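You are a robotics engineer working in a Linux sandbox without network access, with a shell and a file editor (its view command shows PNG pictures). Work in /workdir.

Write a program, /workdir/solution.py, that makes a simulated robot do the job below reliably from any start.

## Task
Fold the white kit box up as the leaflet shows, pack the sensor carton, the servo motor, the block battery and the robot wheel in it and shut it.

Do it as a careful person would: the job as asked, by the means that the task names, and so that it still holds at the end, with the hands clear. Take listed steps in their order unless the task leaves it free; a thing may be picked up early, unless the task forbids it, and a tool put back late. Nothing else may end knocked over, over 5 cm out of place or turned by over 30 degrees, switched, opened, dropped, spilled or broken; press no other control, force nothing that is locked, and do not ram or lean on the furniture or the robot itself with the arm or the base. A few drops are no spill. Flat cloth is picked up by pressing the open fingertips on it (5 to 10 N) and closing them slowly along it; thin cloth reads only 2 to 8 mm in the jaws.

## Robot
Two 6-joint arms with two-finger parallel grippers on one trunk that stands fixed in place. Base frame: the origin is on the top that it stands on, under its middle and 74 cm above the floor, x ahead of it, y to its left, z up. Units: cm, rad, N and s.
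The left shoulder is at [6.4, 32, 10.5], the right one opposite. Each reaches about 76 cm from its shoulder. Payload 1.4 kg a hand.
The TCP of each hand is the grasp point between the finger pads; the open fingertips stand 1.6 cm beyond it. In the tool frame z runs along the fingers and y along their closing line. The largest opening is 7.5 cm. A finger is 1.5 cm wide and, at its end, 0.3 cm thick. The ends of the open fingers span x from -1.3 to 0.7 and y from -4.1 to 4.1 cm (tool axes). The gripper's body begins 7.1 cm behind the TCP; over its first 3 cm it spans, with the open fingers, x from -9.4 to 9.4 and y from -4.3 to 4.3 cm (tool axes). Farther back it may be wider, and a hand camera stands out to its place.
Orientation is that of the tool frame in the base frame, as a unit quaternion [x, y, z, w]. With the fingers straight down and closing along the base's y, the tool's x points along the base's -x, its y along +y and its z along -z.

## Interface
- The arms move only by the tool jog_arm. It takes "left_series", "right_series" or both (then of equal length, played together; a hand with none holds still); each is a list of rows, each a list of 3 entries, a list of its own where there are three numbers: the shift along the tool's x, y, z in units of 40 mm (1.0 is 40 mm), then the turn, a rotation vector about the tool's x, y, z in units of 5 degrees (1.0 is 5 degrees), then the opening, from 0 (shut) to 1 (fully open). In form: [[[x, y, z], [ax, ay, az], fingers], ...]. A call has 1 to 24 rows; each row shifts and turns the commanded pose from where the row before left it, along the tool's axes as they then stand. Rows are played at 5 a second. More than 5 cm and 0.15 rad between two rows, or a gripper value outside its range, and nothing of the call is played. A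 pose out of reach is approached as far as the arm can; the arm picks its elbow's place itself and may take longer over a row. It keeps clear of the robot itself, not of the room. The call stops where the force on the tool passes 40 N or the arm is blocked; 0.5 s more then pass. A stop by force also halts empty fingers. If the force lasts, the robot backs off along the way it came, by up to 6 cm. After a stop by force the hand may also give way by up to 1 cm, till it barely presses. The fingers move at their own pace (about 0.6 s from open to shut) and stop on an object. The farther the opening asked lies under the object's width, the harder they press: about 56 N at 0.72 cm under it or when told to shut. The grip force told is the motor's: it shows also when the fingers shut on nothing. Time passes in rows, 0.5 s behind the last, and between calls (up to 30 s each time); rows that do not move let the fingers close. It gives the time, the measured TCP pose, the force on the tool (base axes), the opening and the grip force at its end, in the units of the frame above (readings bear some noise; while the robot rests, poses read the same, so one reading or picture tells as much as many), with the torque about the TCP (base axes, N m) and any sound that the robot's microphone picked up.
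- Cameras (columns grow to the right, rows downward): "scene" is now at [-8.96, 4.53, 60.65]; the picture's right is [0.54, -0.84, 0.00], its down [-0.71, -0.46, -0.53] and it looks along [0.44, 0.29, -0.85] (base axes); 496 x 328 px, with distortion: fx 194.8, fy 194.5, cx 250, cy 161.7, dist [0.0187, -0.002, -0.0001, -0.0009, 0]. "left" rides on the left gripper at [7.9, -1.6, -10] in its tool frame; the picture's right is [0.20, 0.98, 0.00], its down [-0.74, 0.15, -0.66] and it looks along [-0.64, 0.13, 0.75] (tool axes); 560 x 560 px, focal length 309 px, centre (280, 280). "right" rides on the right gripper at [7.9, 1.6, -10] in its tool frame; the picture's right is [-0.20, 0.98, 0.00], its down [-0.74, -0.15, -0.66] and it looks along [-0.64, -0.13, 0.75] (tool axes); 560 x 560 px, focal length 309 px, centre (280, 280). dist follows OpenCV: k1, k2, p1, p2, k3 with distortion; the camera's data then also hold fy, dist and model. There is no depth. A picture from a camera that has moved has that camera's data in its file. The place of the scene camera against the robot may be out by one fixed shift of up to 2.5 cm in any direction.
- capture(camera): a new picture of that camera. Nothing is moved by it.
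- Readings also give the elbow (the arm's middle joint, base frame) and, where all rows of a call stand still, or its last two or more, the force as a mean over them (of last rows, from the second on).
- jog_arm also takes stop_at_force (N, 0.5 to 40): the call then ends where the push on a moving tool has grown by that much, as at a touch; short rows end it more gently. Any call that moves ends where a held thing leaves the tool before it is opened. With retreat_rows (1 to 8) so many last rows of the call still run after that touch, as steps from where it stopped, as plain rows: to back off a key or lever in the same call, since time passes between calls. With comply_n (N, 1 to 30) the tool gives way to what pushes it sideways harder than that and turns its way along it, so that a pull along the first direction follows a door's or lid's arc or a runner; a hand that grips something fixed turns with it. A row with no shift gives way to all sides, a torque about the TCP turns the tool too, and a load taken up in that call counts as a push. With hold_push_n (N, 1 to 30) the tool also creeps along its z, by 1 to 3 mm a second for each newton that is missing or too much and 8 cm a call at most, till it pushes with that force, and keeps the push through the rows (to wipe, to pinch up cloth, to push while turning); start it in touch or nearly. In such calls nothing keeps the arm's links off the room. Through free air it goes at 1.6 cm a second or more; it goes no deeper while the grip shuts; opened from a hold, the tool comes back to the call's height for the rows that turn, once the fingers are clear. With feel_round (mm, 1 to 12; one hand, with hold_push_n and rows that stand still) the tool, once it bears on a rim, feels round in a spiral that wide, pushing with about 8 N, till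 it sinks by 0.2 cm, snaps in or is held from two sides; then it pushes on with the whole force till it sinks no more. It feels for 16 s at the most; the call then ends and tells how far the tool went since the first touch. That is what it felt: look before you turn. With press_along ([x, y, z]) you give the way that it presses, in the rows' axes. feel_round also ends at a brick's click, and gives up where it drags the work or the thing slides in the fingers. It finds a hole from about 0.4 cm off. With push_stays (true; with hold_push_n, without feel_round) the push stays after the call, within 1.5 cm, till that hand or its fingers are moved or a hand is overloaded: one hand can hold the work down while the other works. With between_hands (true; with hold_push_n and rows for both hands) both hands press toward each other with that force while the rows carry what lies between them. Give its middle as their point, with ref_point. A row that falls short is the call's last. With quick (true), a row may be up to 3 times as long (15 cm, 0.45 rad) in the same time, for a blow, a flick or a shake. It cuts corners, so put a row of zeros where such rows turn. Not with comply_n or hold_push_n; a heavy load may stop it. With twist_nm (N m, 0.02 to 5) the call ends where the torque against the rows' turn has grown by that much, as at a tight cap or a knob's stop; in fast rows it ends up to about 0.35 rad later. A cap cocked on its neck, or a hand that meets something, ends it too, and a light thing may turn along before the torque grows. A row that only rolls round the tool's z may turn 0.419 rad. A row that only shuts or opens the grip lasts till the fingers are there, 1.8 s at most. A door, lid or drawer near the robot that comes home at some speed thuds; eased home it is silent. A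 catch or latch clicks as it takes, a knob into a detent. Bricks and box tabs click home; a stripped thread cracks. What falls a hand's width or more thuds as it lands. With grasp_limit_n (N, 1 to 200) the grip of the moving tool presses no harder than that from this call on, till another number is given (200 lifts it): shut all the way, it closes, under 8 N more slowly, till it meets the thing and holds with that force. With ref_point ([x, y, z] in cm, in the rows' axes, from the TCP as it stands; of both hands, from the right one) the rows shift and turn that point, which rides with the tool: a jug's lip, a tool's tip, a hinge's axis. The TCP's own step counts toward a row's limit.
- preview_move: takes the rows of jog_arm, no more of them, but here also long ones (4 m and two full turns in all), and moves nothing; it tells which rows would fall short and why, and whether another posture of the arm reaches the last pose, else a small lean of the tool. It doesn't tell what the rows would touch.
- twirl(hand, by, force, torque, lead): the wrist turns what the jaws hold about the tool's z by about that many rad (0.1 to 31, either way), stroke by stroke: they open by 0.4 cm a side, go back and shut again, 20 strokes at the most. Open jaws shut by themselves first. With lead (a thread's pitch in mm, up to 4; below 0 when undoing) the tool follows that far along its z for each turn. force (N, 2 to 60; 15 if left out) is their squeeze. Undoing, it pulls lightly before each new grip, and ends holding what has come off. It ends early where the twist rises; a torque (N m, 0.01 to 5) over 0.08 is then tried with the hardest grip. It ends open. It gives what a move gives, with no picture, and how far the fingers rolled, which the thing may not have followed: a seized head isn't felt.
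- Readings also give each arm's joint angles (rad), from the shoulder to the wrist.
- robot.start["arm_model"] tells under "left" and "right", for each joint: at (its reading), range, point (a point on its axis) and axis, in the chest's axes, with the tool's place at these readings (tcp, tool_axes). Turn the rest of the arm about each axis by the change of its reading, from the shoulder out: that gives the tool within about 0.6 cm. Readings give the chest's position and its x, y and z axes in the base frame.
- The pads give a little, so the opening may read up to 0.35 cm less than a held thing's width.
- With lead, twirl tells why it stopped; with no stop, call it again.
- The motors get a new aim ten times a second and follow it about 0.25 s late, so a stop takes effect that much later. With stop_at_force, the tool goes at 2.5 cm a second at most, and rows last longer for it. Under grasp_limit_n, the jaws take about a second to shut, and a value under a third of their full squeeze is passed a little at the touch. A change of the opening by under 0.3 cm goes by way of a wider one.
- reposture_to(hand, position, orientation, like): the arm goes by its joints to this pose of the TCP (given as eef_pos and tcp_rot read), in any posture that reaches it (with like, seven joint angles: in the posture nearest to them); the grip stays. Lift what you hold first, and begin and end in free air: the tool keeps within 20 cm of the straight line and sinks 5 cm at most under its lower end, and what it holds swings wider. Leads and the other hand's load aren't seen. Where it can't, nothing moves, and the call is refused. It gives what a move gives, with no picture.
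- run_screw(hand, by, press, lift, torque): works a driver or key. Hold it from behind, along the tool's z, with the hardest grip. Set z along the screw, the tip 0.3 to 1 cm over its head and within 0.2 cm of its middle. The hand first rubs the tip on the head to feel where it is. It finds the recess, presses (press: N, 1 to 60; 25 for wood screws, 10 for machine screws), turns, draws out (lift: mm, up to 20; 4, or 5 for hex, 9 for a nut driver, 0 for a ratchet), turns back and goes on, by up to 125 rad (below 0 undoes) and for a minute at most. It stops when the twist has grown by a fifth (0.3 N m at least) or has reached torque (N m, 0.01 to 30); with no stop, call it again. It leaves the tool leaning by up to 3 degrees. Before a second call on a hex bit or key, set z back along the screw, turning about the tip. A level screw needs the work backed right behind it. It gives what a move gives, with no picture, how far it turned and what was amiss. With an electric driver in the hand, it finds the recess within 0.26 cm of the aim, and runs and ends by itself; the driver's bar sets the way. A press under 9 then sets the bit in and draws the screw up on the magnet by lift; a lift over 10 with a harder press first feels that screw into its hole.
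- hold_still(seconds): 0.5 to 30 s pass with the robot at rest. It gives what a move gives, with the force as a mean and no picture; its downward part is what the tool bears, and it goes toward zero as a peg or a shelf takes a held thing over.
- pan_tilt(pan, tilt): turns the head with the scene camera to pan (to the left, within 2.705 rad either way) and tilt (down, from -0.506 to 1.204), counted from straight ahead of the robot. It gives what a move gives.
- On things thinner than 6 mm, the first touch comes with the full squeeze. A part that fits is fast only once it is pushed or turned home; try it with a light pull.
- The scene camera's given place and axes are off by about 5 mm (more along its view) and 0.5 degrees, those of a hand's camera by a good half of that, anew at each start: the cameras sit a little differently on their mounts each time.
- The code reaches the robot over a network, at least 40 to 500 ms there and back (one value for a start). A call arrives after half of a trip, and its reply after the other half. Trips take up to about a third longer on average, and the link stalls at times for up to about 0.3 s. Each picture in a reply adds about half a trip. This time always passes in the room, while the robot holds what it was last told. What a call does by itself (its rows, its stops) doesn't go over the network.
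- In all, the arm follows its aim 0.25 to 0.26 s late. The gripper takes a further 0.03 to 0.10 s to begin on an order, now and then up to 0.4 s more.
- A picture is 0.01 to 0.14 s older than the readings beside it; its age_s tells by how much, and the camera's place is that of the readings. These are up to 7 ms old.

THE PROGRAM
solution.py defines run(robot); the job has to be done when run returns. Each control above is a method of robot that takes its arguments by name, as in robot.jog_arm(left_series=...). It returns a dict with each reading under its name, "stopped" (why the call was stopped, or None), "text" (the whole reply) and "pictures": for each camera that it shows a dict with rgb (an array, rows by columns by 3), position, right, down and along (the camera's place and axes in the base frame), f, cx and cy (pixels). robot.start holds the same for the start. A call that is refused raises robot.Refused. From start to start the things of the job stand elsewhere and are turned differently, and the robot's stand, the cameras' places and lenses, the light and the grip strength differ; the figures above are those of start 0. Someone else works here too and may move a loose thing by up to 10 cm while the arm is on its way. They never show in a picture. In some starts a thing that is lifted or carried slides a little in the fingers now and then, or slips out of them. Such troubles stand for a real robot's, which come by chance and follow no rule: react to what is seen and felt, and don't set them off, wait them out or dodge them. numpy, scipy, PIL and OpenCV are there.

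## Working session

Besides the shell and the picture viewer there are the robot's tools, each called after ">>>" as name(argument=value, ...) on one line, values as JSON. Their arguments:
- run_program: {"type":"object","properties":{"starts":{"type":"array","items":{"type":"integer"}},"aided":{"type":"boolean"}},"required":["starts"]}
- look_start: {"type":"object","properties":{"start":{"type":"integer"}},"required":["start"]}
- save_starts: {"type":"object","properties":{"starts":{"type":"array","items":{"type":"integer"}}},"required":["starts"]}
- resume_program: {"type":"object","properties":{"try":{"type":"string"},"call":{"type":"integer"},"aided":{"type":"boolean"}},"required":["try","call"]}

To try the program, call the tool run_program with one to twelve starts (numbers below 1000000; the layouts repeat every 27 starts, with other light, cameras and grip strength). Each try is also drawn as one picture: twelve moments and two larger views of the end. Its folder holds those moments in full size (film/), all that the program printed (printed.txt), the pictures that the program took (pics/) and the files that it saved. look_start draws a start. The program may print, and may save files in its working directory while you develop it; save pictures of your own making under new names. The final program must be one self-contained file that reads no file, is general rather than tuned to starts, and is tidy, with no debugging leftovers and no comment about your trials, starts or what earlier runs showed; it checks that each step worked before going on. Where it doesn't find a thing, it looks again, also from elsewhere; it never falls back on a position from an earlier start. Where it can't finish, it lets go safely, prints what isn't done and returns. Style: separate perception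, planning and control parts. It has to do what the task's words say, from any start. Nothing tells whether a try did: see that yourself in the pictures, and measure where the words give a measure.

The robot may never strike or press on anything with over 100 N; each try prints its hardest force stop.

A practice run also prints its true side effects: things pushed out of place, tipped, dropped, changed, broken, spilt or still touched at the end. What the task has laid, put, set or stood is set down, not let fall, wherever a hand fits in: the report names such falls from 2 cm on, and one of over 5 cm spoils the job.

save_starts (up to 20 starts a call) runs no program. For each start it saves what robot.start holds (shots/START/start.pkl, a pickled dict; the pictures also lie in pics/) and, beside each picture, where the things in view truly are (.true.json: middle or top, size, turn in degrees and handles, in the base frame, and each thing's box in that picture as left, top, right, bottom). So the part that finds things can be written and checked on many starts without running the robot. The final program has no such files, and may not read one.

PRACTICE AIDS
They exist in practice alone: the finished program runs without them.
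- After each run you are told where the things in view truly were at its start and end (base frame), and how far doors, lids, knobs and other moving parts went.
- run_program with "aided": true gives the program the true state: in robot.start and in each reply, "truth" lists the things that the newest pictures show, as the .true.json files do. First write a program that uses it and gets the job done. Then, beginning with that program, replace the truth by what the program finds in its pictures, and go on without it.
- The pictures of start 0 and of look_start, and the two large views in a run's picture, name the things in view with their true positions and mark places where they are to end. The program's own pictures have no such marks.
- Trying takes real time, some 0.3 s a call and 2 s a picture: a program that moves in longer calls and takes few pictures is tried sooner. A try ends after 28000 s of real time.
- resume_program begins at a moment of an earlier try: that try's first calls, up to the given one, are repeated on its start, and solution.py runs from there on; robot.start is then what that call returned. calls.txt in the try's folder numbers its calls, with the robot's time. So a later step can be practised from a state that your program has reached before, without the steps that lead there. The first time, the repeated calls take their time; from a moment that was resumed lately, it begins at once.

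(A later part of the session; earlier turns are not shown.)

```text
truly, at the start (base frame, cm): white kit box middle [25.7, 22.7, 0.2], turned 93.0 degrees; sensor carton middle [16.5, 48.5, 1.3], turned -87.0 degrees; white kit box inside top [25.5, 22.7, 0.3], turned 93.0 degrees; servo motor middle [7.8, 48.7, 1.4], turned -96.0 degrees; block battery middle [7.9, 57.5, 1.3], turned -85.0 degrees; robot wheel middle [16.5, 57.3, 1.3], turned -91.0 degrees; white kit box inner wall middle [40.0, 23.5, 0.2], turned to -0.0 degrees (shut 90.0, open 0.0); white kit box wall top middle [37.4, 23.3, 0.2], turned to -0.0 degrees (shut 90.0, open 0.0); white kit box right front ear middle [34.3, 33.7, 0.2], turned to -0.0 degrees (shut 90.0, open 0.0); white kit box front wall middle [34.7, 23.2, 0.2], turned to -0.0 degrees (shut 90.0, open 0.0); white kit box right side middle [25.1, 33.2, 0.2], turned to -0.0 degrees (shut 90.0, open 0.0); white kit box left front ear middle [35.5, 12.7, 0.2], turned to -0.0 degrees (shut 90.0, open 0.0); white kit box left side middle [26.3, 12.2, 0.2], turned to -0.0 degrees (shut 90.0, open 0.0); white kit box right back ear middle [16.1, 32.6, 0.2], turned to 0.0 degrees (shut 90.0, open 0.0); white kit box back wall middle [16.7, 22.2, 0.2], turned to -0.0 degrees (shut 90.0, open 0.0); white kit box left back ear middle [17.3, 11.7, 0.2], turned to 0.0 degrees (shut 90.0, open 0.0)
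truly, at the end (base frame, cm): white kit box middle [17.5, 15.9, 0.2], turned -21.0 degrees; white kit box inside top [17.5, 16.0, 0.4], turned -21.0 degrees; servo motor middle [7.8, 48.7, 1.4], turned -96.0 degrees; block battery middle [7.9, 57.5, 1.3], turned -85.0 degrees; white kit box right lid wing middle [32.6, 29.2, 0.9], turned to 1.3 degrees (shut 90.0, open 0.0); white kit box lid flap middle [26.5, 39.7, 1.3], turned to 0.2 degrees (shut 90.0, open 0.0); white kit box lid middle [23.7, 32.2, 0.8], turned to 1.5 degrees (shut 90.0, open 0.0); white kit box right back ear middle [25.0, 20.0, 2.6], turned to 84.4 degrees (shut 90.0, open 0.0); white kit box back wall middle [20.7, 24.3, 0.3], turned to 1.6 degrees (shut 90.0, open 0.0); white kit box left lid wing middle [14.9, 35.9, 0.8], turned to 0.1 degrees (shut 90.0, open 0.0); white kit box right side middle [25.1, 12.9, 2.6], turned to 88.9 degrees (shut 90.0, open 0.0); white kit box left back ear middle [14.5, 23.8, 2.6], turned to 87.9 degrees (shut 90.0, open 0.0); white kit box wall top middle [15.2, 9.9, 4.9], turned to 81.9 degrees (shut 90.0, open 0.0); white kit box left side middle [9.8, 18.7, 2.6], turned to 88.9 degrees (shut 90.0, open 0.0); white kit box front wall middle [15.1, 9.6, 2.5], turned to 89.4 degrees (shut 90.0, open 0.0); kit tray middle [12.2, 53.0, 0.6], turned -91.0 degrees
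truly, parts that move: white kit box inner wall turns from 90 (shut) to 0 (open) degrees: -0 at the start, -0 to 124.9 on the way, 97.1 at the end; white kit box wall top turns from 90 (shut) to 0 (open) degrees: -0 at the start, -0 to 83.7 on the way, 81.9 at the end; white kit box right front ear turns from 90 (shut) to 0 (open) degrees: -0 at the start, -2.9 to 172 on the way, 89.6 at the end; white kit box front wall turns from 90 (shut) to 0 (open) degrees: -0 at the start, -0.1 to 92.4 on the way, 89.4 at the end; white kit box right side turns from 90 (shut) to 0 (open) degrees: -0 at the start, -0 to 135.9 on the way, 88.9 at the end; white kit box left front ear turns from 90 (shut) to 0 (open) degrees: -0 at the start, -4.4 to 172 on the way, 89.6 at the end; white kit box left side turns from 90 (shut) to 0 (open) degrees: -0 at the start, -0 to 136.6 on the way, 88.9 at the end; white kit box right back ear turns from 90 (shut) to 0 (open) degrees: 0 at the start, -2.9 to 172 on the way, 84.4 at the end

start 152: the program ran to its end; ended at 1432 s after 683 calls; force stops 0; side effects: none; picture: runs/054_start152/film.png
truly, at the start (base frame, cm): white kit box middle [17.2, -13.4, 0.2], turned 12.0 degrees; sensor carton middle [25.5, -46.1, 1.3], turned 30.0 degrees; white kit box inside top [17.2, -13.2, 0.3], turned 12.0 degrees; servo motor middle [29.3, -53.9, 1.4], turned 21.0 degrees; block battery middle [21.3, -57.8, 1.3], turned 32.0 degrees; robot wheel middle [17.6, -50.0, 1.3], turned 26.0 degrees; white kit box right front ear middle [29.4, -20.1, 0.2], turned to -0.0 degrees (shut 90.0, open 0.0); white kit box inner wall middle [20.3, -27.4, 0.2], turned to 0.0 degrees (shut 90.0, open 0.0); white kit box wall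 top middle [19.7, -24.8, 0.2], turned to -0.0 degrees (shut 90.0, open 0.0); kit box leaflet middle [54.7, -8.4, 13.3], turned -71.0 degrees; white kit box front wall middle [19.1, -22.2, 0.2], turned to -0.0 degrees (shut 90.0, open 0.0); white kit box right side middle [27.5, -11.1, 0.2], turned to -0.0 degrees (shut 90.0, open 0.0); white kit box right lid wing middle [22.6, 6.1, 0.2], turned to 0.0 degrees (shut 90.0, open 0.0); kit tray middle [23.4, -51.9, 0.6], turned 26.0 degrees; white kit box right back ear middle [25.5, -2.4, 0.2], turned to 0.0 degrees (shut 90.0, open 0.0); white kit box left front ear middle [8.9, -24.6, 0.2], turned to -0.0 degrees (shut 90.0, open 0.0)
truly, at the end (base frame, cm): white kit box middle [26.1, 6.5, 0.2], turned -179.0 degrees; sensor carton middle [29.2, 8.3, 1.2], turned -179.0 degrees; white kit box inside top [26.1, 6.3, 0.3], turned -179.0 degrees; servo motor middle [29.8, 4.2, 1.3], turned -180.0 degrees; block battery middle [22.3, 8.9, 1.2], turned -7.0 degrees; robot wheel middle [23.0, 5.0, 1.2], turned -97.0 degrees; white kit box wall top middle [26.0, 12.8, 4.9], turned to 80.9 degrees (shut 90.0, open 0.0); white kit box front wall middle [26.0, 13.1, 2.5], turned to 89.5 degrees (shut 90.0, open 0.0); white kit box inner wall middle [26.0, 12.4, 2.6], turned to 98.1 degrees (shut 90.0, open 0.0); kit tray middle [23.4, -51.9, 0.6], turned 26.0 degrees; kit box leaflet middle [54.7, -8.4, 13.3], turned -71.0 degrees; white kit box left side middle [34.1, 6.6, 2.5], turned to 91.6 degrees (shut 90.0, open 0.0); white kit box lid middle [26.2, -0.4, 9.4], turned to 63.1 degrees (shut 90.0, open 0.0); white kit box back wall middle [26.2, -1.6, 2.0], turned to 52.4 degrees (shut 90.0, open 0.0); white kit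 box right side middle [18.0, 6.3, 2.5], turned to 91.6 degrees (shut 90.0, open 0.0); white kit box left back ear middle [31.6, 0.2, 2.4], turned to 90.0 degrees (shut 90.0, open 0.0)
truly, parts that move: white kit box right front ear turns from 90 (shut) to 0 (open) degrees: -0 at the start, -2.8 to 172 on the way, 90.1 at the end; white kit box inner wall turns from 90 (shut) to 0 (open) degrees: 0 at the start, 0 to 126.2 on the way, 98.1 at the end; white kit box wall top turns from 90 (shut) to 0 (open) degrees: -0 at the start, -0 to 84.1 on the way, 80.9 at the end; white kit box front wall turns from 90 (shut) to 0 (open) degrees: -0 at the start, -0.2 to 91.6 on the way, 89.5 at the end; white kit box right side turns from 90 (shut) to 0 (open) degrees: -0 at the start, -0 to 135.8 on the way, 91.6 at the end; white kit box right lid wing turns from 90 (shut) to 0 (open) degrees: 0 at the start, 0 to 172 on the way, 103.4 at the end; white kit box right back ear turns from 90 (shut) to 0 (open) degrees: 0 at the start, -2.8 to 172 on the way, 90.3 at the end; white kit box left front ear turns from 90 (shut) to 0 (open) degrees: -0 at the start, -2 to 172 on the way, 89.6 at the end

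start 153: the program ran to its end; ended at 1202 s after 692 calls; force stops 0; side effects: none; picture: runs/054_start153/film.png
truly, at the start (base frame, cm): white kit box middle [23.9, 20.7, 0.2], turned 63.0 degrees; sensor carton middle [5.5, 59.5, 1.3], turned 140.0 degrees; white kit box inside top [23.7, 20.8, 0.3], turned 63.0 degrees; servo motor middle [11.5, 65.9, 1.4], turned 131.0 degrees; block battery middle [18.0, 59.8, 1.3], turned 142.0 degrees; robot wheel middle [12.0, 53.6, 1.3], turned 136.0 degrees; white kit box right front ear middle [36.8, 25.9, 0.2], turned to -0.0 degrees (shut 90.0, open 0.0); white kit box right side middle [28.6, 30.1, 0.2], turned to -0.0 degrees (shut 90.0, open 0.0); white kit box wall top middle [34.4, 15.4, 0.2], turned to -0.0 degrees (shut 90.0, open 0.0); white kit box front wall middle [32.0, 16.6, 0.2], turned to -0.0 degrees (shut 90.0, open 0.0); white kit box inner wall middle [36.7, 14.3, 0.2], turned to 0.0 degrees (shut 90.0, open 0.0); white kit box right back ear middle [20.6, 34.1, 0.2], turned to 0.0 degrees (shut 90.0, open 0.0); white kit box back wall middle [15.8, 24.7, 0.2], turned to -0.0 degrees (shut 90.0, open 0.0); white kit box left front ear middle [27.5, 7.2, 0.2], turned to -0.0 degrees (shut 90.0, open 0.0); white kit box left side middle [19.2, 11.3, 0.2], turned to -0.0 degrees (shut 90.0, open 0.0); white kit box lid middle [8.2, 28.5, 0.2], turned to -0.0 degrees (shut 90.0, open 0.0)
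truly, at the end (base frame, cm): white kit box inside top [25.5, -2.0, 0.3], turned -1.0 degrees; white kit box wall top middle [25.3, -8.5, 4.9], turned to 79.2 degrees (shut 90.0, open 0.0); white kit box right front ear middle [30.6, -8.6, 2.5], turned to 89.6 degrees (shut 90.0, open 0.0); white kit box front wall middle [25.3, -8.8, 2.5], turned to 89.5 degrees (shut 90.0, open 0.0); white kit box inner wall middle [25.3, -8.1, 2.7], turned to 99.7 degrees (shut 90.0, open 0.0); white kit box lid flap middle [25.4, -7.6, 2.3], turned to 84.2 degrees (shut 90.0, open 0.0); white kit box back wall middle [25.6, 4.6, 2.5], turned to 87.6 degrees (shut 90.0, open 0.0); white kit box right side middle [33.6, -2.3, 2.5], turned to 89.9 degrees (shut 90.0, open 0.0); white kit box right lid wing middle [32.8, -1.8, 2.8], turned to 101.2 degrees (shut 90.0, open 0.0); white kit box lid middle [25.5, -1.4, 4.5], turned to 95.4 degrees (shut 90.0, open 0.0); white kit box left lid wing middle [18.1, -1.5, 2.8], turned to 101.7 degrees (shut 90.0, open 0.0); white kit box left side middle [17.3, -2.0, 2.5], turned to 89.7 degrees (shut 90.0, open 0.0); kit tray middle [11.8, 59.5, 0.6], turned 136.0 degrees
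truly, parts that move: white kit box right front ear turns from 90 (shut) to 0 (open) degrees: -0 at the start, -2.4 to 172 on the way, 89.6 at the end; white kit box right side turns from 90 (shut) to 0 (open) degrees: -0 at the start, -0 to 135.6 on the way, 89.9 at the end; white kit box wall top turns from 90 (shut) to 0 (open) degrees: -0 at the start, -0 to 81.7 on the way, 79.2 at the end; white kit box front wall turns from 90 (shut) to 0 (open) degrees: -0 at the start, -0.2 to 90.8 on the way, 89.5 at the end; white kit box inner wall turns from 90 (shut) to 0 (open) degrees: 0 at the start, -0.1 to 124.6 on the way, 99.7 at the end; white kit box right back ear turns from 90 (shut) to 0 (open) degrees: 0 at the start, -2.4 to 172 on the way, 89.4 at the end; white kit box back wall turns from 90 (shut) to 0 (open) degrees: -0 at the start, -0.8 to 90.6 on the way, 87.6 at the end; white kit box left front ear turns from 90 (shut) to 0 (open) degrees: -0 at the start, -0.4 to 172 on the way, 89.6 at the end

start 154: the program ran to its end; ended at 1876 s after 1014 calls; force stops 1, the hardest at 40 N; side effects: none; picture: runs/054_start154/film.png
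truly, at the start (base frame, cm): white kit box middle [17.7, -11.5, 0.2], turned 37.0 degrees; sensor carton middle [13.3, -63.9, 1.3], turned -172.0 degrees; white kit box inside top [17.5, -11.4, 0.3], turned 37.0 degrees; servo motor middle [12.6, -55.1, 1.4], turned 179.0 degrees; block battery middle [21.4, -54.4, 1.3], turned -170.0 degrees; robot wheel middle [22.0, -63.0, 1.3], turned -176.0 degrees; white kit box inner wall middle [26.3, -22.9, 0.2], turned to 0.0 degrees (shut 90.0, open 0.0); white kit box wall top middle [24.7, -20.8, 0.2], turned to -0.0 degrees (shut 90.0, open 0.0); white kit box right front ear middle [31.6, -12.5, 0.2], turned to -0.0 degrees (shut 90.0, open 0.0); white kit box front wall middle [23.1, -18.7, 0.2], turned to -0.0 degrees (shut 90.0, open 0.0); kit box leaflet middle [56.0, -12.5, 13.3], turned -107.0 degrees; white kit box left front ear middle [14.9, -25.2, 0.2], turned to -0.0 degrees (shut 90.0, open 0.0); white kit box right side middle [26.0, -5.1, 0.2], turned to -0.0 degrees (shut 90.0, open 0.0); white kit box left side middle [9.3, -17.8, 0.2], turned to -0.0 degrees (shut 90.0, open 0.0); white kit box right lid wing middle [14.4, 8.4, 0.2], turned to 0.0 degrees (shut 90.0, open 0.0); white kit box right back ear middle [20.6, 2.0, 0.2], turned to 0.0 degrees (shut 90.0, open 0.0)
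truly, at the end (base frame, cm): white kit box middle [23.7, 2.8, 0.2], turned -141.0 degrees; sensor carton middle [24.6, 6.0, 1.2], turned 39.0 degrees; white kit box inside top [23.8, 2.7, 0.3], turned -141.0 degrees; servo motor middle [27.9, 2.3, 1.3], turned 38.0 degrees; block battery middle [19.2, 2.0, 1.2], turned 37.0 degrees; robot wheel middle [22.5, -1.5, 1.2], turned 99.0 degrees; white kit box right lid wing middle [22.2, -7.0, 9.8], turned to 101.6 degrees (shut 90.0, open 0.0); white kit box left side middle [30.0, 7.9, 2.5], turned to 89.8 degrees (shut 90.0, open 0.0); kit box leaflet middle [56.0, -12.5, 13.3], turned -107.0 degrees; white kit box lid middle [29.0, -3.7, 9.8], turned to 50.8 degrees (shut 90.0, open 0.0); white kit box left lid wing middle [33.5, 2.3, 9.8], turned to 101.5 degrees (shut 90.0, open 0.0); white kit box lid flap middle [27.2, -1.6, 17.0], turned to 41.6 degrees (shut 90.0, open 0.0); white kit box wall top middle [19.6, 7.7, 4.9], turned to 87.9 degrees (shut 90.0, open 0.0); white kit box front wall middle [19.4, 8.0, 2.5], turned to 89.4 degrees (shut 90.0, open 0.0); white kit box inner wall middle [19.9, 7.4, 2.6], turned to 91.2 degrees (shut 90.0, open 0.0); white kit box right back ear middle [23.4, -5.7, 2.5], turned to 88.4 degrees (shut 90.0, open 0.0)
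truly, parts that move: white kit box inner wall turns from 90 (shut) to 0 (open) degrees: 0 at the start, 0 to 127.2 on the way, 91.2 at the end; white kit box wall top turns from 90 (shut) to 0 (open) degrees: -0 at the start, -0 to 89.9 on the way, 87.9 at the end; white kit box right front ear turns from 90 (shut) to 0 (open) degrees: -0 at the start, -0.2 to 172 on the way, 90.7 at the end; white kit box front wall turns from 90 (shut) to 0 (open) degrees: -0 at the start, -0.2 to 92.9 on the way, 89.4 at the end; white kit box left front ear turns from 90 (shut) to 0 (open) degrees: -0 at the start, -0.4 to 172 on the way, 89.6 at the end; white kit box right side turns from 90 (shut) to 0 (open) degrees: -0 at the start, -0 to 134.2 on the way, 89.2 at the end; white kit box left side turns from 90 (shut) to 0 (open) degrees: -0 at the start, -0 to 134.4 on the way, 89.8 at the end; white kit box right lid wing turns from 90 (shut) to 0 (open) degrees: 0 at the start, 0 to 172 on the way, 101.6 at the end

start 157: the program ran to its end; ended at 1122 s after 596 calls; force stops 1, the hardest at 40 N; side effects: none; picture: runs/054_start157/film.png
truly, at the start (base frame, cm): white kit box middle [23.5, -18.4, 0.2], turned 90.0 degrees; sensor carton middle [18.6, 12.7, 1.3], turned 94.0 degrees; white kit box inside top [23.3, -18.4, 0.3], turned 90.0 degrees; servo motor middle [27.4, 12.8, 1.4], turned 85.0 degrees; block battery middle [27.4, 4.0, 1.3], turned 96.0 degrees; robot wheel middle [18.8, 3.9, 1.3], turned 90.0 degrees; white kit box left front ear middle [32.7, -28.9, 0.2], turned to -0.0 degrees (shut 90.0, open 0.0); white kit box inner wall middle [37.8, -18.4, 0.2], turned to 0.0 degrees (shut 90.0, open 0.0); white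 kit box wall top middle [35.2, -18.4, 0.2], turned to -0.0 degrees (shut 90.0, open 0.0); white kit box front wall middle [32.5, -18.4, 0.2], turned to -0.0 degrees (shut 90.0, open 0.0); white kit box left side middle [23.5, -28.9, 0.2], turned to -0.0 degrees (shut 90.0, open 0.0); white kit box right front ear middle [32.7, -7.9, 0.2], turned to -0.0 degrees (shut 90.0, open 0.0); white kit box left back ear middle [14.5, -28.9, 0.2], turned to 0.0 degrees (shut 90.0, open 0.0); kit tray middle [23.0, 8.4, 0.6], turned 90.0 degrees; white kit box right side middle [23.5, -7.9, 0.2], turned to -0.0 degrees (shut 90.0, open 0.0); white kit box back wall middle [14.4, -18.4, 0.2], turned to -0.0 degrees (shut 90.0, open 0.0)
truly, at the end (base frame, cm): white kit box middle [31.0, -14.4, 0.2], turned -122.0 degrees; sensor carton middle [18.6, 12.7, 1.3], turned 94.0 degrees; white kit box inside top [31.1, -14.5, 0.3], turned -122.0 degrees; servo motor middle [27.4, 12.8, 1.4], turned 85.0 degrees; block battery middle [27.4, 4.0, 1.3], turned 96.0 degrees; robot wheel middle [18.8, 3.9, 1.3], turned 90.0 degrees; white kit box right back ear middle [31.9, -25.3, 3.6], turned to 85.4 degrees (shut 90.0, open 0.0); white kit box right lid wing middle [41.1, -31.9, 0.2], turned to 1.1 degrees (shut 90.0, open 0.0); white kit box right side middle [25.6, -23.0, 1.4], turned to 32.2 degrees (shut 90.0, open 0.0); white kit box back wall middle [38.6, -19.2, 0.2], turned to 0.1 degrees (shut 90.0, open 0.0); white kit box lid middle [45.8, -23.7, 0.2], turned to -0.2 degrees (shut 90.0, open 0.0); white kit box right front ear middle [21.4, -18.5, 3.9], turned to 97.2 degrees (shut 90.0, open 0.0); white kit box left back ear middle [39.9, -12.3, 3.3], turned to 87.5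 degrees (shut 90.0, open 0.0); white kit box lid flap middle [52.7, -28.0, 0.1], turned to -0.2 degrees (shut 90.0, open 0.0); white kit box inner wall middle [24.4, -10.3, 5.4], turned to 91.6 degrees (shut 90.0, open 0.0); white kit box left lid wing middle [51.1, -15.9, 0.2], turned to 0.2 degrees (shut 90.0, open 0.0)
truly, parts that move: white kit box left front ear turns from 90 (shut) to 0 (open) degrees: -0 at the start, -0.3 to 172 on the way, 90.1 at the end; white kit box inner wall turns from 90 (shut) to 0 (open) degrees: 0 at the start, -0.1 to 154.6 on the way, 91.6 at the end; white kit box wall top turns from 90 (shut) to 0 (open) degrees: -0 at the start, -0 to 25.9 on the way, 12 at the end; white kit box front wall turns from 90 (shut) to 0 (open) degrees: -0 at the start, -0.2 to 109.4 on the way, 51.1 at the end; white kit box left side turns from 90 (shut) to 0 (open) degrees: -0 at the start, -0 to 133.4 on the way, 68.2 at the end; white kit box right front ear turns from 90 (shut) to 0 (open) degrees: -0 at the start, -5.3 to 172 on the way, 97.2 at the end; white kit box left back ear turns from 90 (shut) to 0 (open) degrees: 0 at the start, -0.1 to 172 on the way, 87.5 at the end; white kit box right side turns from 90 (shut) to 0 (open) degrees: -0 at the start, -0 to 137 on the way, 32.2 at the end

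start 158: the program ran to its end; ended at 1720 s after 936 calls; force stops 0; side effects: none; picture: runs/054_start158/film.png
truly, at the start (base frame, cm): white kit box middle [23.5, -15.9, 0.2], turned 100.0 degrees; sensor carton middle [23.0, 11.5, 1.3], turned -153.0 degrees; white kit box inside top [23.3, -15.9, 0.3], turned 100.0 degrees; servo motor middle [19.6, 19.5, 1.4], turned -162.0 degrees; block battery middle [27.7, 23.0, 1.3], turned -151.0 degrees; robot wheel middle [31.0, 15.1, 1.3], turned -157.0 degrees; white kit box left front ear middle [34.3, -24.7, 0.2], turned to -0.0 degrees (shut 90.0, open 0.0); white kit box left side middle [25.2, -26.3, 0.2], turned to -0.0 degrees (shut 90.0, open 0.0); white kit box inner wall middle [37.6, -13.5, 0.2], turned to 0.0 degrees (shut 90.0, open 0.0); white kit box wall top middle [35.0, -14.0, 0.2], turned to -0.0 degrees (shut 90.0, open 0.0); white kit box front wall middle [32.4, -14.4, 0.2], turned to -0.0 degrees (shut 90.0, open 0.0); kit tray middle [25.3, 17.2, 0.6], turned -157.0 degrees; white kit box left back ear middle [16.4, -27.8, 0.2], turned to 0.0 degrees (shut 90.0, open 0.0); white kit box right front ear middle [30.8, -4.0, 0.2], turned to -0.0 degrees (shut 90.0, open 0.0); white kit box back wall middle [14.6, -17.4, 0.2], turned to -0.0 degrees (shut 90.0, open 0.0); white kit box right side middle [21.7, -5.5, 0.2], turned to -0.0 degrees (shut 90.0, open 0.0)
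truly, at the end (base frame, cm): white kit box inside top [28.0, -6.6, 0.3], turned 20.0 degrees; white kit box wall top middle [30.3, -12.7, 4.9], turned to 87.8 degrees (shut 90.0, open 0.0); white kit box front wall middle [30.4, -13.0, 2.5], turned to 89.4 degrees (shut 90.0, open 0.0); kit tray middle [25.3, 17.2, 0.6], turned -157.0 degrees; white kit box inner wall middle [30.2, -12.4, 2.6], turned to 91.3 degrees (shut 90.0, open 0.0); white kit box lid middle [27.8, -6.1, 4.5], turned to 95.4 degrees (shut 90.0, open 0.0); white kit box left side middle [20.4, -9.6, 2.5], turned to 89.7 degrees (shut 90.0, open 0.0); white kit box left lid wing middle [21.0, -8.9, 2.8], turned to 101.9 degrees (shut 90.0, open 0.0); white kit box right lid wing middle [34.8, -3.7, 2.8], turned to 102.1 degrees (shut 90.0, open 0.0); white kit box right side middle [35.7, -3.9, 2.5], turned to 89.7 degrees (shut 90.0, open 0.0); white kit box back wall middle [25.7, -0.4, 2.5], turned to 87.6 degrees (shut 90.0, open 0.0)
truly, parts that move: white kit box left front ear turns from 90 (shut) to 0 (open) degrees: -0 at the start, -2.3 to 172 on the way, 89.6 at the end; white kit box left side turns from 90 (shut) to 0 (open) degrees: -0 at the start, -0 to 135.5 on the way, 89.7 at the end; white kit box inner wall turns from 90 (shut) to 0 (open) degrees: 0 at the start, -0.1 to 127.2 on the way, 91.3 at the end; white kit box wall top turns from 90 (shut) to 0 (open) degrees: -0 at the start, -0 to 89.5 on the way, 87.8 at the end; white kit box front wall turns from 90 (shut) to 0 (open) degrees: -0 at the start, -0.2 to 91.8 on the way, 89.4 at the end; white kit box left back ear turns from 90 (shut) to 0 (open) degrees: 0 at the start, -2.3 to 172 on the way, 89.5 at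 the end; white kit box right front ear turns from 90 (shut) to 0 (open) degrees: -0 at the start, -0.4 to 172 on the way, 89.6 at the end; white kit box back wall turns from 90 (shut) to 0 (open) degrees: -0 at the start, -0.6 to 90.6 on the way, 87.6 at the end
```

```bash
cd /workdir; cat > tools/lid.sh <<'E'
#!/bin/bash
# lid.sh RUN START [lines]
tools/o.sh $1 $2 | sed -n '/== LidShut/,$p' | grep -vE "^CALL|^bent|^==.*LidShut|^free|^home" | sed -E 's/ t[0-9]+//; s/box \[/b[/; s/ +$//; s/(look . [A-Za-z]+ [0-9]+ [0-9.]+).*/\1/; s/ [bf]e[+-]=[0-9]+//g;s/ S[+-]=[0-9]+//g; s/ w[0-9.]+//' | head -${3:-14} | cut -c1-110 | awk '{printf "%s | ", $0} NR%4==0{print ""}'; echo
E
chmod +x tools/lid.sh; for s in 137 143 148 152 154; do echo "-- $s"; tools/lid.sh 054 $s 12; done
```

```text
-- 137
holds [6.4 6.8 4.5] F[-5 -0 -22.] | ready [1.6 l 1 0 0 42] hold [6.36 6.8 ] lean 35 | backing [-4.8 -0.2 5.2] F[-0 -0 -3.] LID=57 b[26.1, -1.1] 1.0 | at flap [10 -0 6.2] F[-0 0 -0.] | 
tuck [-4.9 -0.2 5.3] F[10 0 -7.] BW=87 LID=60 FL=106 b[26.2, -1.3] 1.0 | tuck [5.5 0.1 5.8] F[-9 -0 -2.] | tuck [-4.6 -0.2 4.7] F[9 -0 -20.] BW=89 LID=71 FL=98 | tuck [6.3 0.1 5.5] F[-9 0 1.] | 
tuck [-5 -0.2 3.5] F[-1 -0 -9.] BW=87 LID=91 FL=89 b[26.2, -1.2] 1.0 | tuck [11.2 -0 9.2] F[0 -0 5.] | pressed [-4.4 -0.3 4 ] F[0 0 0.] BW=88 LID=96 FL=84 b[26.2, -1.3] 1.0 | left [-1.3 -1.9 20.3] F[1 1 0.] | 

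-- 143
holds [6.4 6.9 4.7] F[-5 -0 -22.] | ready [1.4 l 1 0 0 42] hold [6.36 6.8 ] lean 29 b[26.8, -2.1] 0.0 | backing [-4.5 -0 5.2] F[-1 0 -2.] b[26.8, -2.0] 0.0 | at flap [10 0 5.9] F[-1 -0 -4.] | 
tuck [-4.7 -0 5.1] F[9 0 -6.] BW=84 FL=102 b[26.9, -2.2] 0.0 | tuck [5.3 -0 5.5] F[-9 -0 -1.] | tuck [-4.3 -0 4.7] F[9 -1 -20.] BW=90 LID=72 FL=98 | tuck [6 0 5.3] F[-8 1 3.] | 
tuck [-4.4 -0.1 4.8] F[2 -0 -15.] | tuck [11 -0.1 9.3] F[1 0 6.] | pressed [-3.8 -0.1 5.2] F[5 -0 -20.] b[26.8, -2.9] 0.0 |  look l None 19 0.14 | 

-- 148
holds [6.5 7.3 4.3] F[-5 -2 -25.] | ready [1.5 r -1 0 0 30] hold [6.36 6.8 ] lean 35 | backing [-4.7 -0.1 5 ] F[-0 0 -3.] | at flap [10.1 0 6.3] F[-0 -1 -4.] | 
tuck [-4.8 0.1 4.3] F[4 -1 1.] BW=86 LID=85 FL=54 b[24.7, 0.7] 169.0 | tuck [5.2 -0.5 6.3] F[-9 -0 -4.] | tuck [-3.7 -0.4 4 ] F[4 -0 -13.] BW=91 FL=28 b[25.2, 1.7] 169.0 | tuck [1.2 -1.6 7.2] F[-0 0 1.] | 
tuck [-4 -0.5 3.9] F[-3 0 -8.] | tuck [11 0.3 9.6] F[0 0 2.] | pressed [-3.8 -0.4 4.5] F[3 1 -15.] LID=87 FL=20 b[25.2, 1.8] 169.0 |  look r None 7 0.07 | 

-- 152
holds [6.8 7 4.4] F[-5 -1 -23.] | ready [1.1 r -1 0 0 42] hold [6.36 6.8 ] lean 29 b[26.9, 3.1] -178.0 | backing [-4.6 0.1 4.8] F[-2 0 -1.] LID=67 | at flap [10.1 -0 6.4] F[-0 -0 -1.] | 
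tuck [-5.1 0.1 4.1] F[6 0 -1.] BW=86 LID=85 FL=54 b[26.8, 2.4] -177.0 | tuck [4.9 -0.3 6.2] F[-9 -0 -4.] | tuck [-3.5 0.4 3.7] F[3 -0 -12.] BW=91 FL=31 b[26.6, 3.9] -176.0 | tuck [0.7 -1.3 7.4] F[-0 -0 1.] | 
tuck [-3.8 0.5 3.8] F[-3 -1 -8.] | tuck [11 0.3 9.5] F[1 0 4.] | pressed [-3.7 0.3 4.3] F[1 -0 -7.] | left [-2.2 5.3 18 ] F[-0 0 -0.] LID=51 FL=40 b[26.6, 4.3] -176.0 | 

-- 154
holds [6.3 -6.9 5.1] F[-5 5 -27.] IW=97 WT=82 b[14.1, 7.7] -132.0 |  look r None 5 0.86 | ready [1.6 r -1 -3 18 42] hold [6.36 -6.8 ] lean 35 IW=92 WT=88 b[14.1, 7.6] -132.0 | backing [-4.7 -2.5 4.5] F[-1 1 -1.] IW=90 LID=73 b[14.0, 7.6] -132.0 | 
at flap [10.1 -3 6.1] F[-1 -0 -5.] FL=44 | tuck [-4.7 -2.1 4.2] F[7 0 -2.] BW=86 LID=84 FL=60 b[14.2, 7.5] -133.0 | tuck [5.9 -3 5.8] F[-11 0 -4.] | tuck [-3.1 -1.3 3.7] F[4 1 -14.] BW=91 LID=86 FL=27 WT=88 b[12.5, 7.8] -131.0 | 
tuck [1.3 -1.5 6.7] F[0 -0 2.] | tuck [-3.4 -1.4 3.7] F[-3 -0 -10.] | tuck [10.9 -3.1 9.5] F[1 0 5.] | pressed [-3.3 -1.5 4.4] F[0 -2 -9.] | 
```

```bash
cd /workdir && cat /tmp/dry.txt | tail -40 && wc -l src/*.py && cat tools/o.sh tools/lid.sh
```

```text
   >[ 14 -14 230.02] 4.4 0[0.8] EdgeL:wi1[1.5] Overb:wi1[2.3] EdgeL:wi-1[1.5] Overb:wi-1[2.5] LidLi:bawa[1.2] move:bawa 
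   >[26 2 90.01] 1.0 5[1.1][1.5] LidSw:bawa[1.4] pack:seca[1.1] pack:semo[0.4] pack:blba[1.5] pack:rowh[1.2] LidSh:li[1.4]
L21/6 cpu 47 moves 7: EdgeL:si-1[0.5] Overb:si-1[1.3] move:si1 
   >[26 -6 30.] 4.1 2[1.5] EdgeL:si1[1.5] Overb:si1[2.0] EdgeL:inwa[0.6] EarFo:frea1[1.8] EarFo:frea-1[2.0] move:baea1 
   >[ 28 0 180.01] 3.4 13[1.1] EarFo:baea1[2.3] EarFo:baea-1[2.3] move:frwa 
   >[ 26 -16 100.01] 1.8 37[1.1] Front:frwa[1.1] EdgeL:wi1[1.0] EdgeL:wi-1[0.4] EdgeL:fl[1.4] move:wi1 
   >[ 14 2 160.01] 4.0 10[1.5] Overb:wi1[2.6] Overb:wi-1[2.2] Overb:fl[2.3] LidLi:bawa[1.5] move:bawa 
   >[ 26 -6 270.02] 0.7 8[0.9] LidSw:bawa[0.9] pack:seca[0.2] pack:semo 
   >[ 26 0 190.01] 1.4 1[1.5] pack:semo[0.9] pack:blba[1.5] pack:rowh[0.8] move:li 
   >[ 24 -2 130.01] 1.1 3[1.5] LidSh:li[1.7]
L22/6 cpu 63 moves 12: EdgeL:si1[0.9] EdgeL:si-1[1.0] Overb:si-1[2.2] move:si1 
   >[ 30 -14 180.01] 1.4 43[0.7][0.6] Overb:si1[2.4] move:inwa 
   >[ 26 -30 310.02] 2.8 22[1.1] move:inwa 
   >[ 30 -34 280.02] 1.3 45[1.5] EdgeL:inwa[0.6] EarFo:frea-1[2.0] move:frea1 
   >[ 22 -34 240.02] 1.4 44[1.5] EarFo:frea1[2.2] move:baea1 
   >[ 28 -22 130.01] 1.9 35[1.5] EarFo:baea1[2.1] EarFo:baea-1[1.4] move:frwa 
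   >None 0.0 59 move:frwa 
   >None 0.0 59 Front:frwa[-0.1] EdgeL:wi1[1.1] move:wi1 
   >[ 12 -14 160.01] 4.4 1[1.5] Overb:wi1[2.3] EdgeL:wi-1[1.5] Overb:wi-1[2.4] EdgeL:fl[1.1] Overb:fl[2.2] move:bawa 
   >[ 30 -12 100.01] 1.3 15[1.3] LidLi:bawa[2.1] move:bawa 
   >[ 26 -20 270.02] 0.8 7[1.1] LidSw:bawa[1.1] pack:seca[1.1] pack:semo[0.4] pack:blba 
   >[ 26 -14 0.] 1.3 1[0.6] pack:blba[0.6] pack:rowh[0.7] move:li 
   >[ 24 -18 230.02] 1.0 4[-0.1] LidSh:li[1.6]
L23/6 cpu 57 moves 9: EdgeL:si1[1.5] Overb:si1[2.6] EdgeL:si-1[1.4] Overb:si-1[2.5] move:inwa 
   >[ 18 -6 330.02] 3.3 15[1.5] EdgeL:inwa[0.6] EarFo:frea1[1.9] EarFo:frea-1[1.9] move:baea1 
   >[ 22 -6 170.01] 3.1 17[1.5] EarFo:baea1[1.8] EarFo:baea-1[1.6] move:frwa 
   >None 0.0 59 move:frwa 
   >[ 20 -6 340.03] 0.4 58[1.5] Front:frwa[0.4] move:wi1 
   >[ 28 -24 280.02] 3.9 6[1.0] EdgeL:wi1[1.0] Overb:wi1[2.1] EdgeL:wi-1[1.3] Overb:wi-1[1.3] EdgeL:fl[0.9] move:fl 
   >[ 24 -4 110.01] 2.4 13[0.3] Overb:fl[2.4] LidLi:bawa[2.3] move:bawa 
   >[ 26 -10 280.02] 0.7 8[1.1] LidSw:bawa[0.9] pack:seca 
   >[ 26 -4 200.01] 1.4 0[1.5] pack:seca[0.8] pack:semo[0.9] pack:blba[1.0] pack:rowh[1.4] move:li 
   >[ 26 -8 230.02] 1.2 2[1.5] LidSh:li[1.8]
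L25/6 cpu 46 moves 6: EdgeL:si1[0.1] Overb:si1[1.7] move:si-1 
   >[ 14 -10 30.] 3.7 8[0.3][0.8] EdgeL:si-1[1.0] Overb:si-1[2.4] EdgeL:inwa[0.6] EarFo:frea-1[1.0] move:frea1 
   >[ 26 -14 350.03] 1.7 38[-0.1] EarFo:frea1[1.0] EarFo:baea1[2.0] move:baea-1 
   >[ 24 -12 110.01] 2.8 25[1.1] EarFo:baea-1[1.7] Front:frwa[1.0] EdgeL:wi1[0.8] move:wi1 
   >[ 16 10 100.01] 3.9 7[-0.1] Overb:wi1[1.5] EdgeL:wi-1[0.4] Overb:wi-1[1.3] EdgeL:fl[1.0] Overb:fl[2.6] LidLi:bawa[1.9] move:bawa 
   >[ 22 -8 290.02] 0.9 5[-0.1][0.1] LidSw:bawa[1.4] pack:seca[0.4] pack:semo[0.3] pack:blba[1.0] pack:rowh[1.2] move:li 
   >[ 26 -16 300.02] 1.0 4[1.3] LidSh:li[1.5]
   234 src/a_geometry.py
   464 src/b_track.py
   234 src/b_zscene.py
   239 src/c_plan.py
   669 src/c_shapes.py
   278 src/c_zplanner.py
   169 src/d_control.py
   739 src/e_job.py
     4 src/f_run.py
  3030 total
#!/bin/bash
# o.sh RUN START [from] [to] [grep -v pattern]
grep -vE "^steer|look . True|^touch|^gripped${5:+|$5}" runs/$1_start$2/out.txt | sed -E 's/ +/ /g; s/\. /  /g; s/ +/ /g; s/ t0$//; s/\[ /[/g; s/, 0\.[12]\]/]/; s/ w-?0\.0[0-9]//; s/, approached as far as the arm can//' | cut -c1-150 | awk -v a=${3:-0} -v b=${4:-99999} '{ if (match($0,/ t[0-9]+( |$)/)) { x=substr($0,RSTART+2,RLENGTH-2)+0; if (x>t) t=x } if (t>=a && t<=b) print }'
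#!/bin/bash
# lid.sh RUN START [lines]
tools/o.sh $1 $2 | sed -n '/== LidShut/,$p' | grep -vE "^CALL|^bent|^==.*LidShut|^free|^home" | sed -E 's/ t[0-9]+//; s/box \[/b[/; s/ +$//; s/(look . [A-Za-z]+ [0-9]+ [0-9.]+).*/\1/; s/ [bf]e[+-]=[0-9]+//g;s/ S[+-]=[0-9]+//g; s/ w[0-9.]+//' | head -${3:-14} | cut -c1-110 | awk '{printf "%s | ", $0} NR%4==0{print ""}'; echo
```

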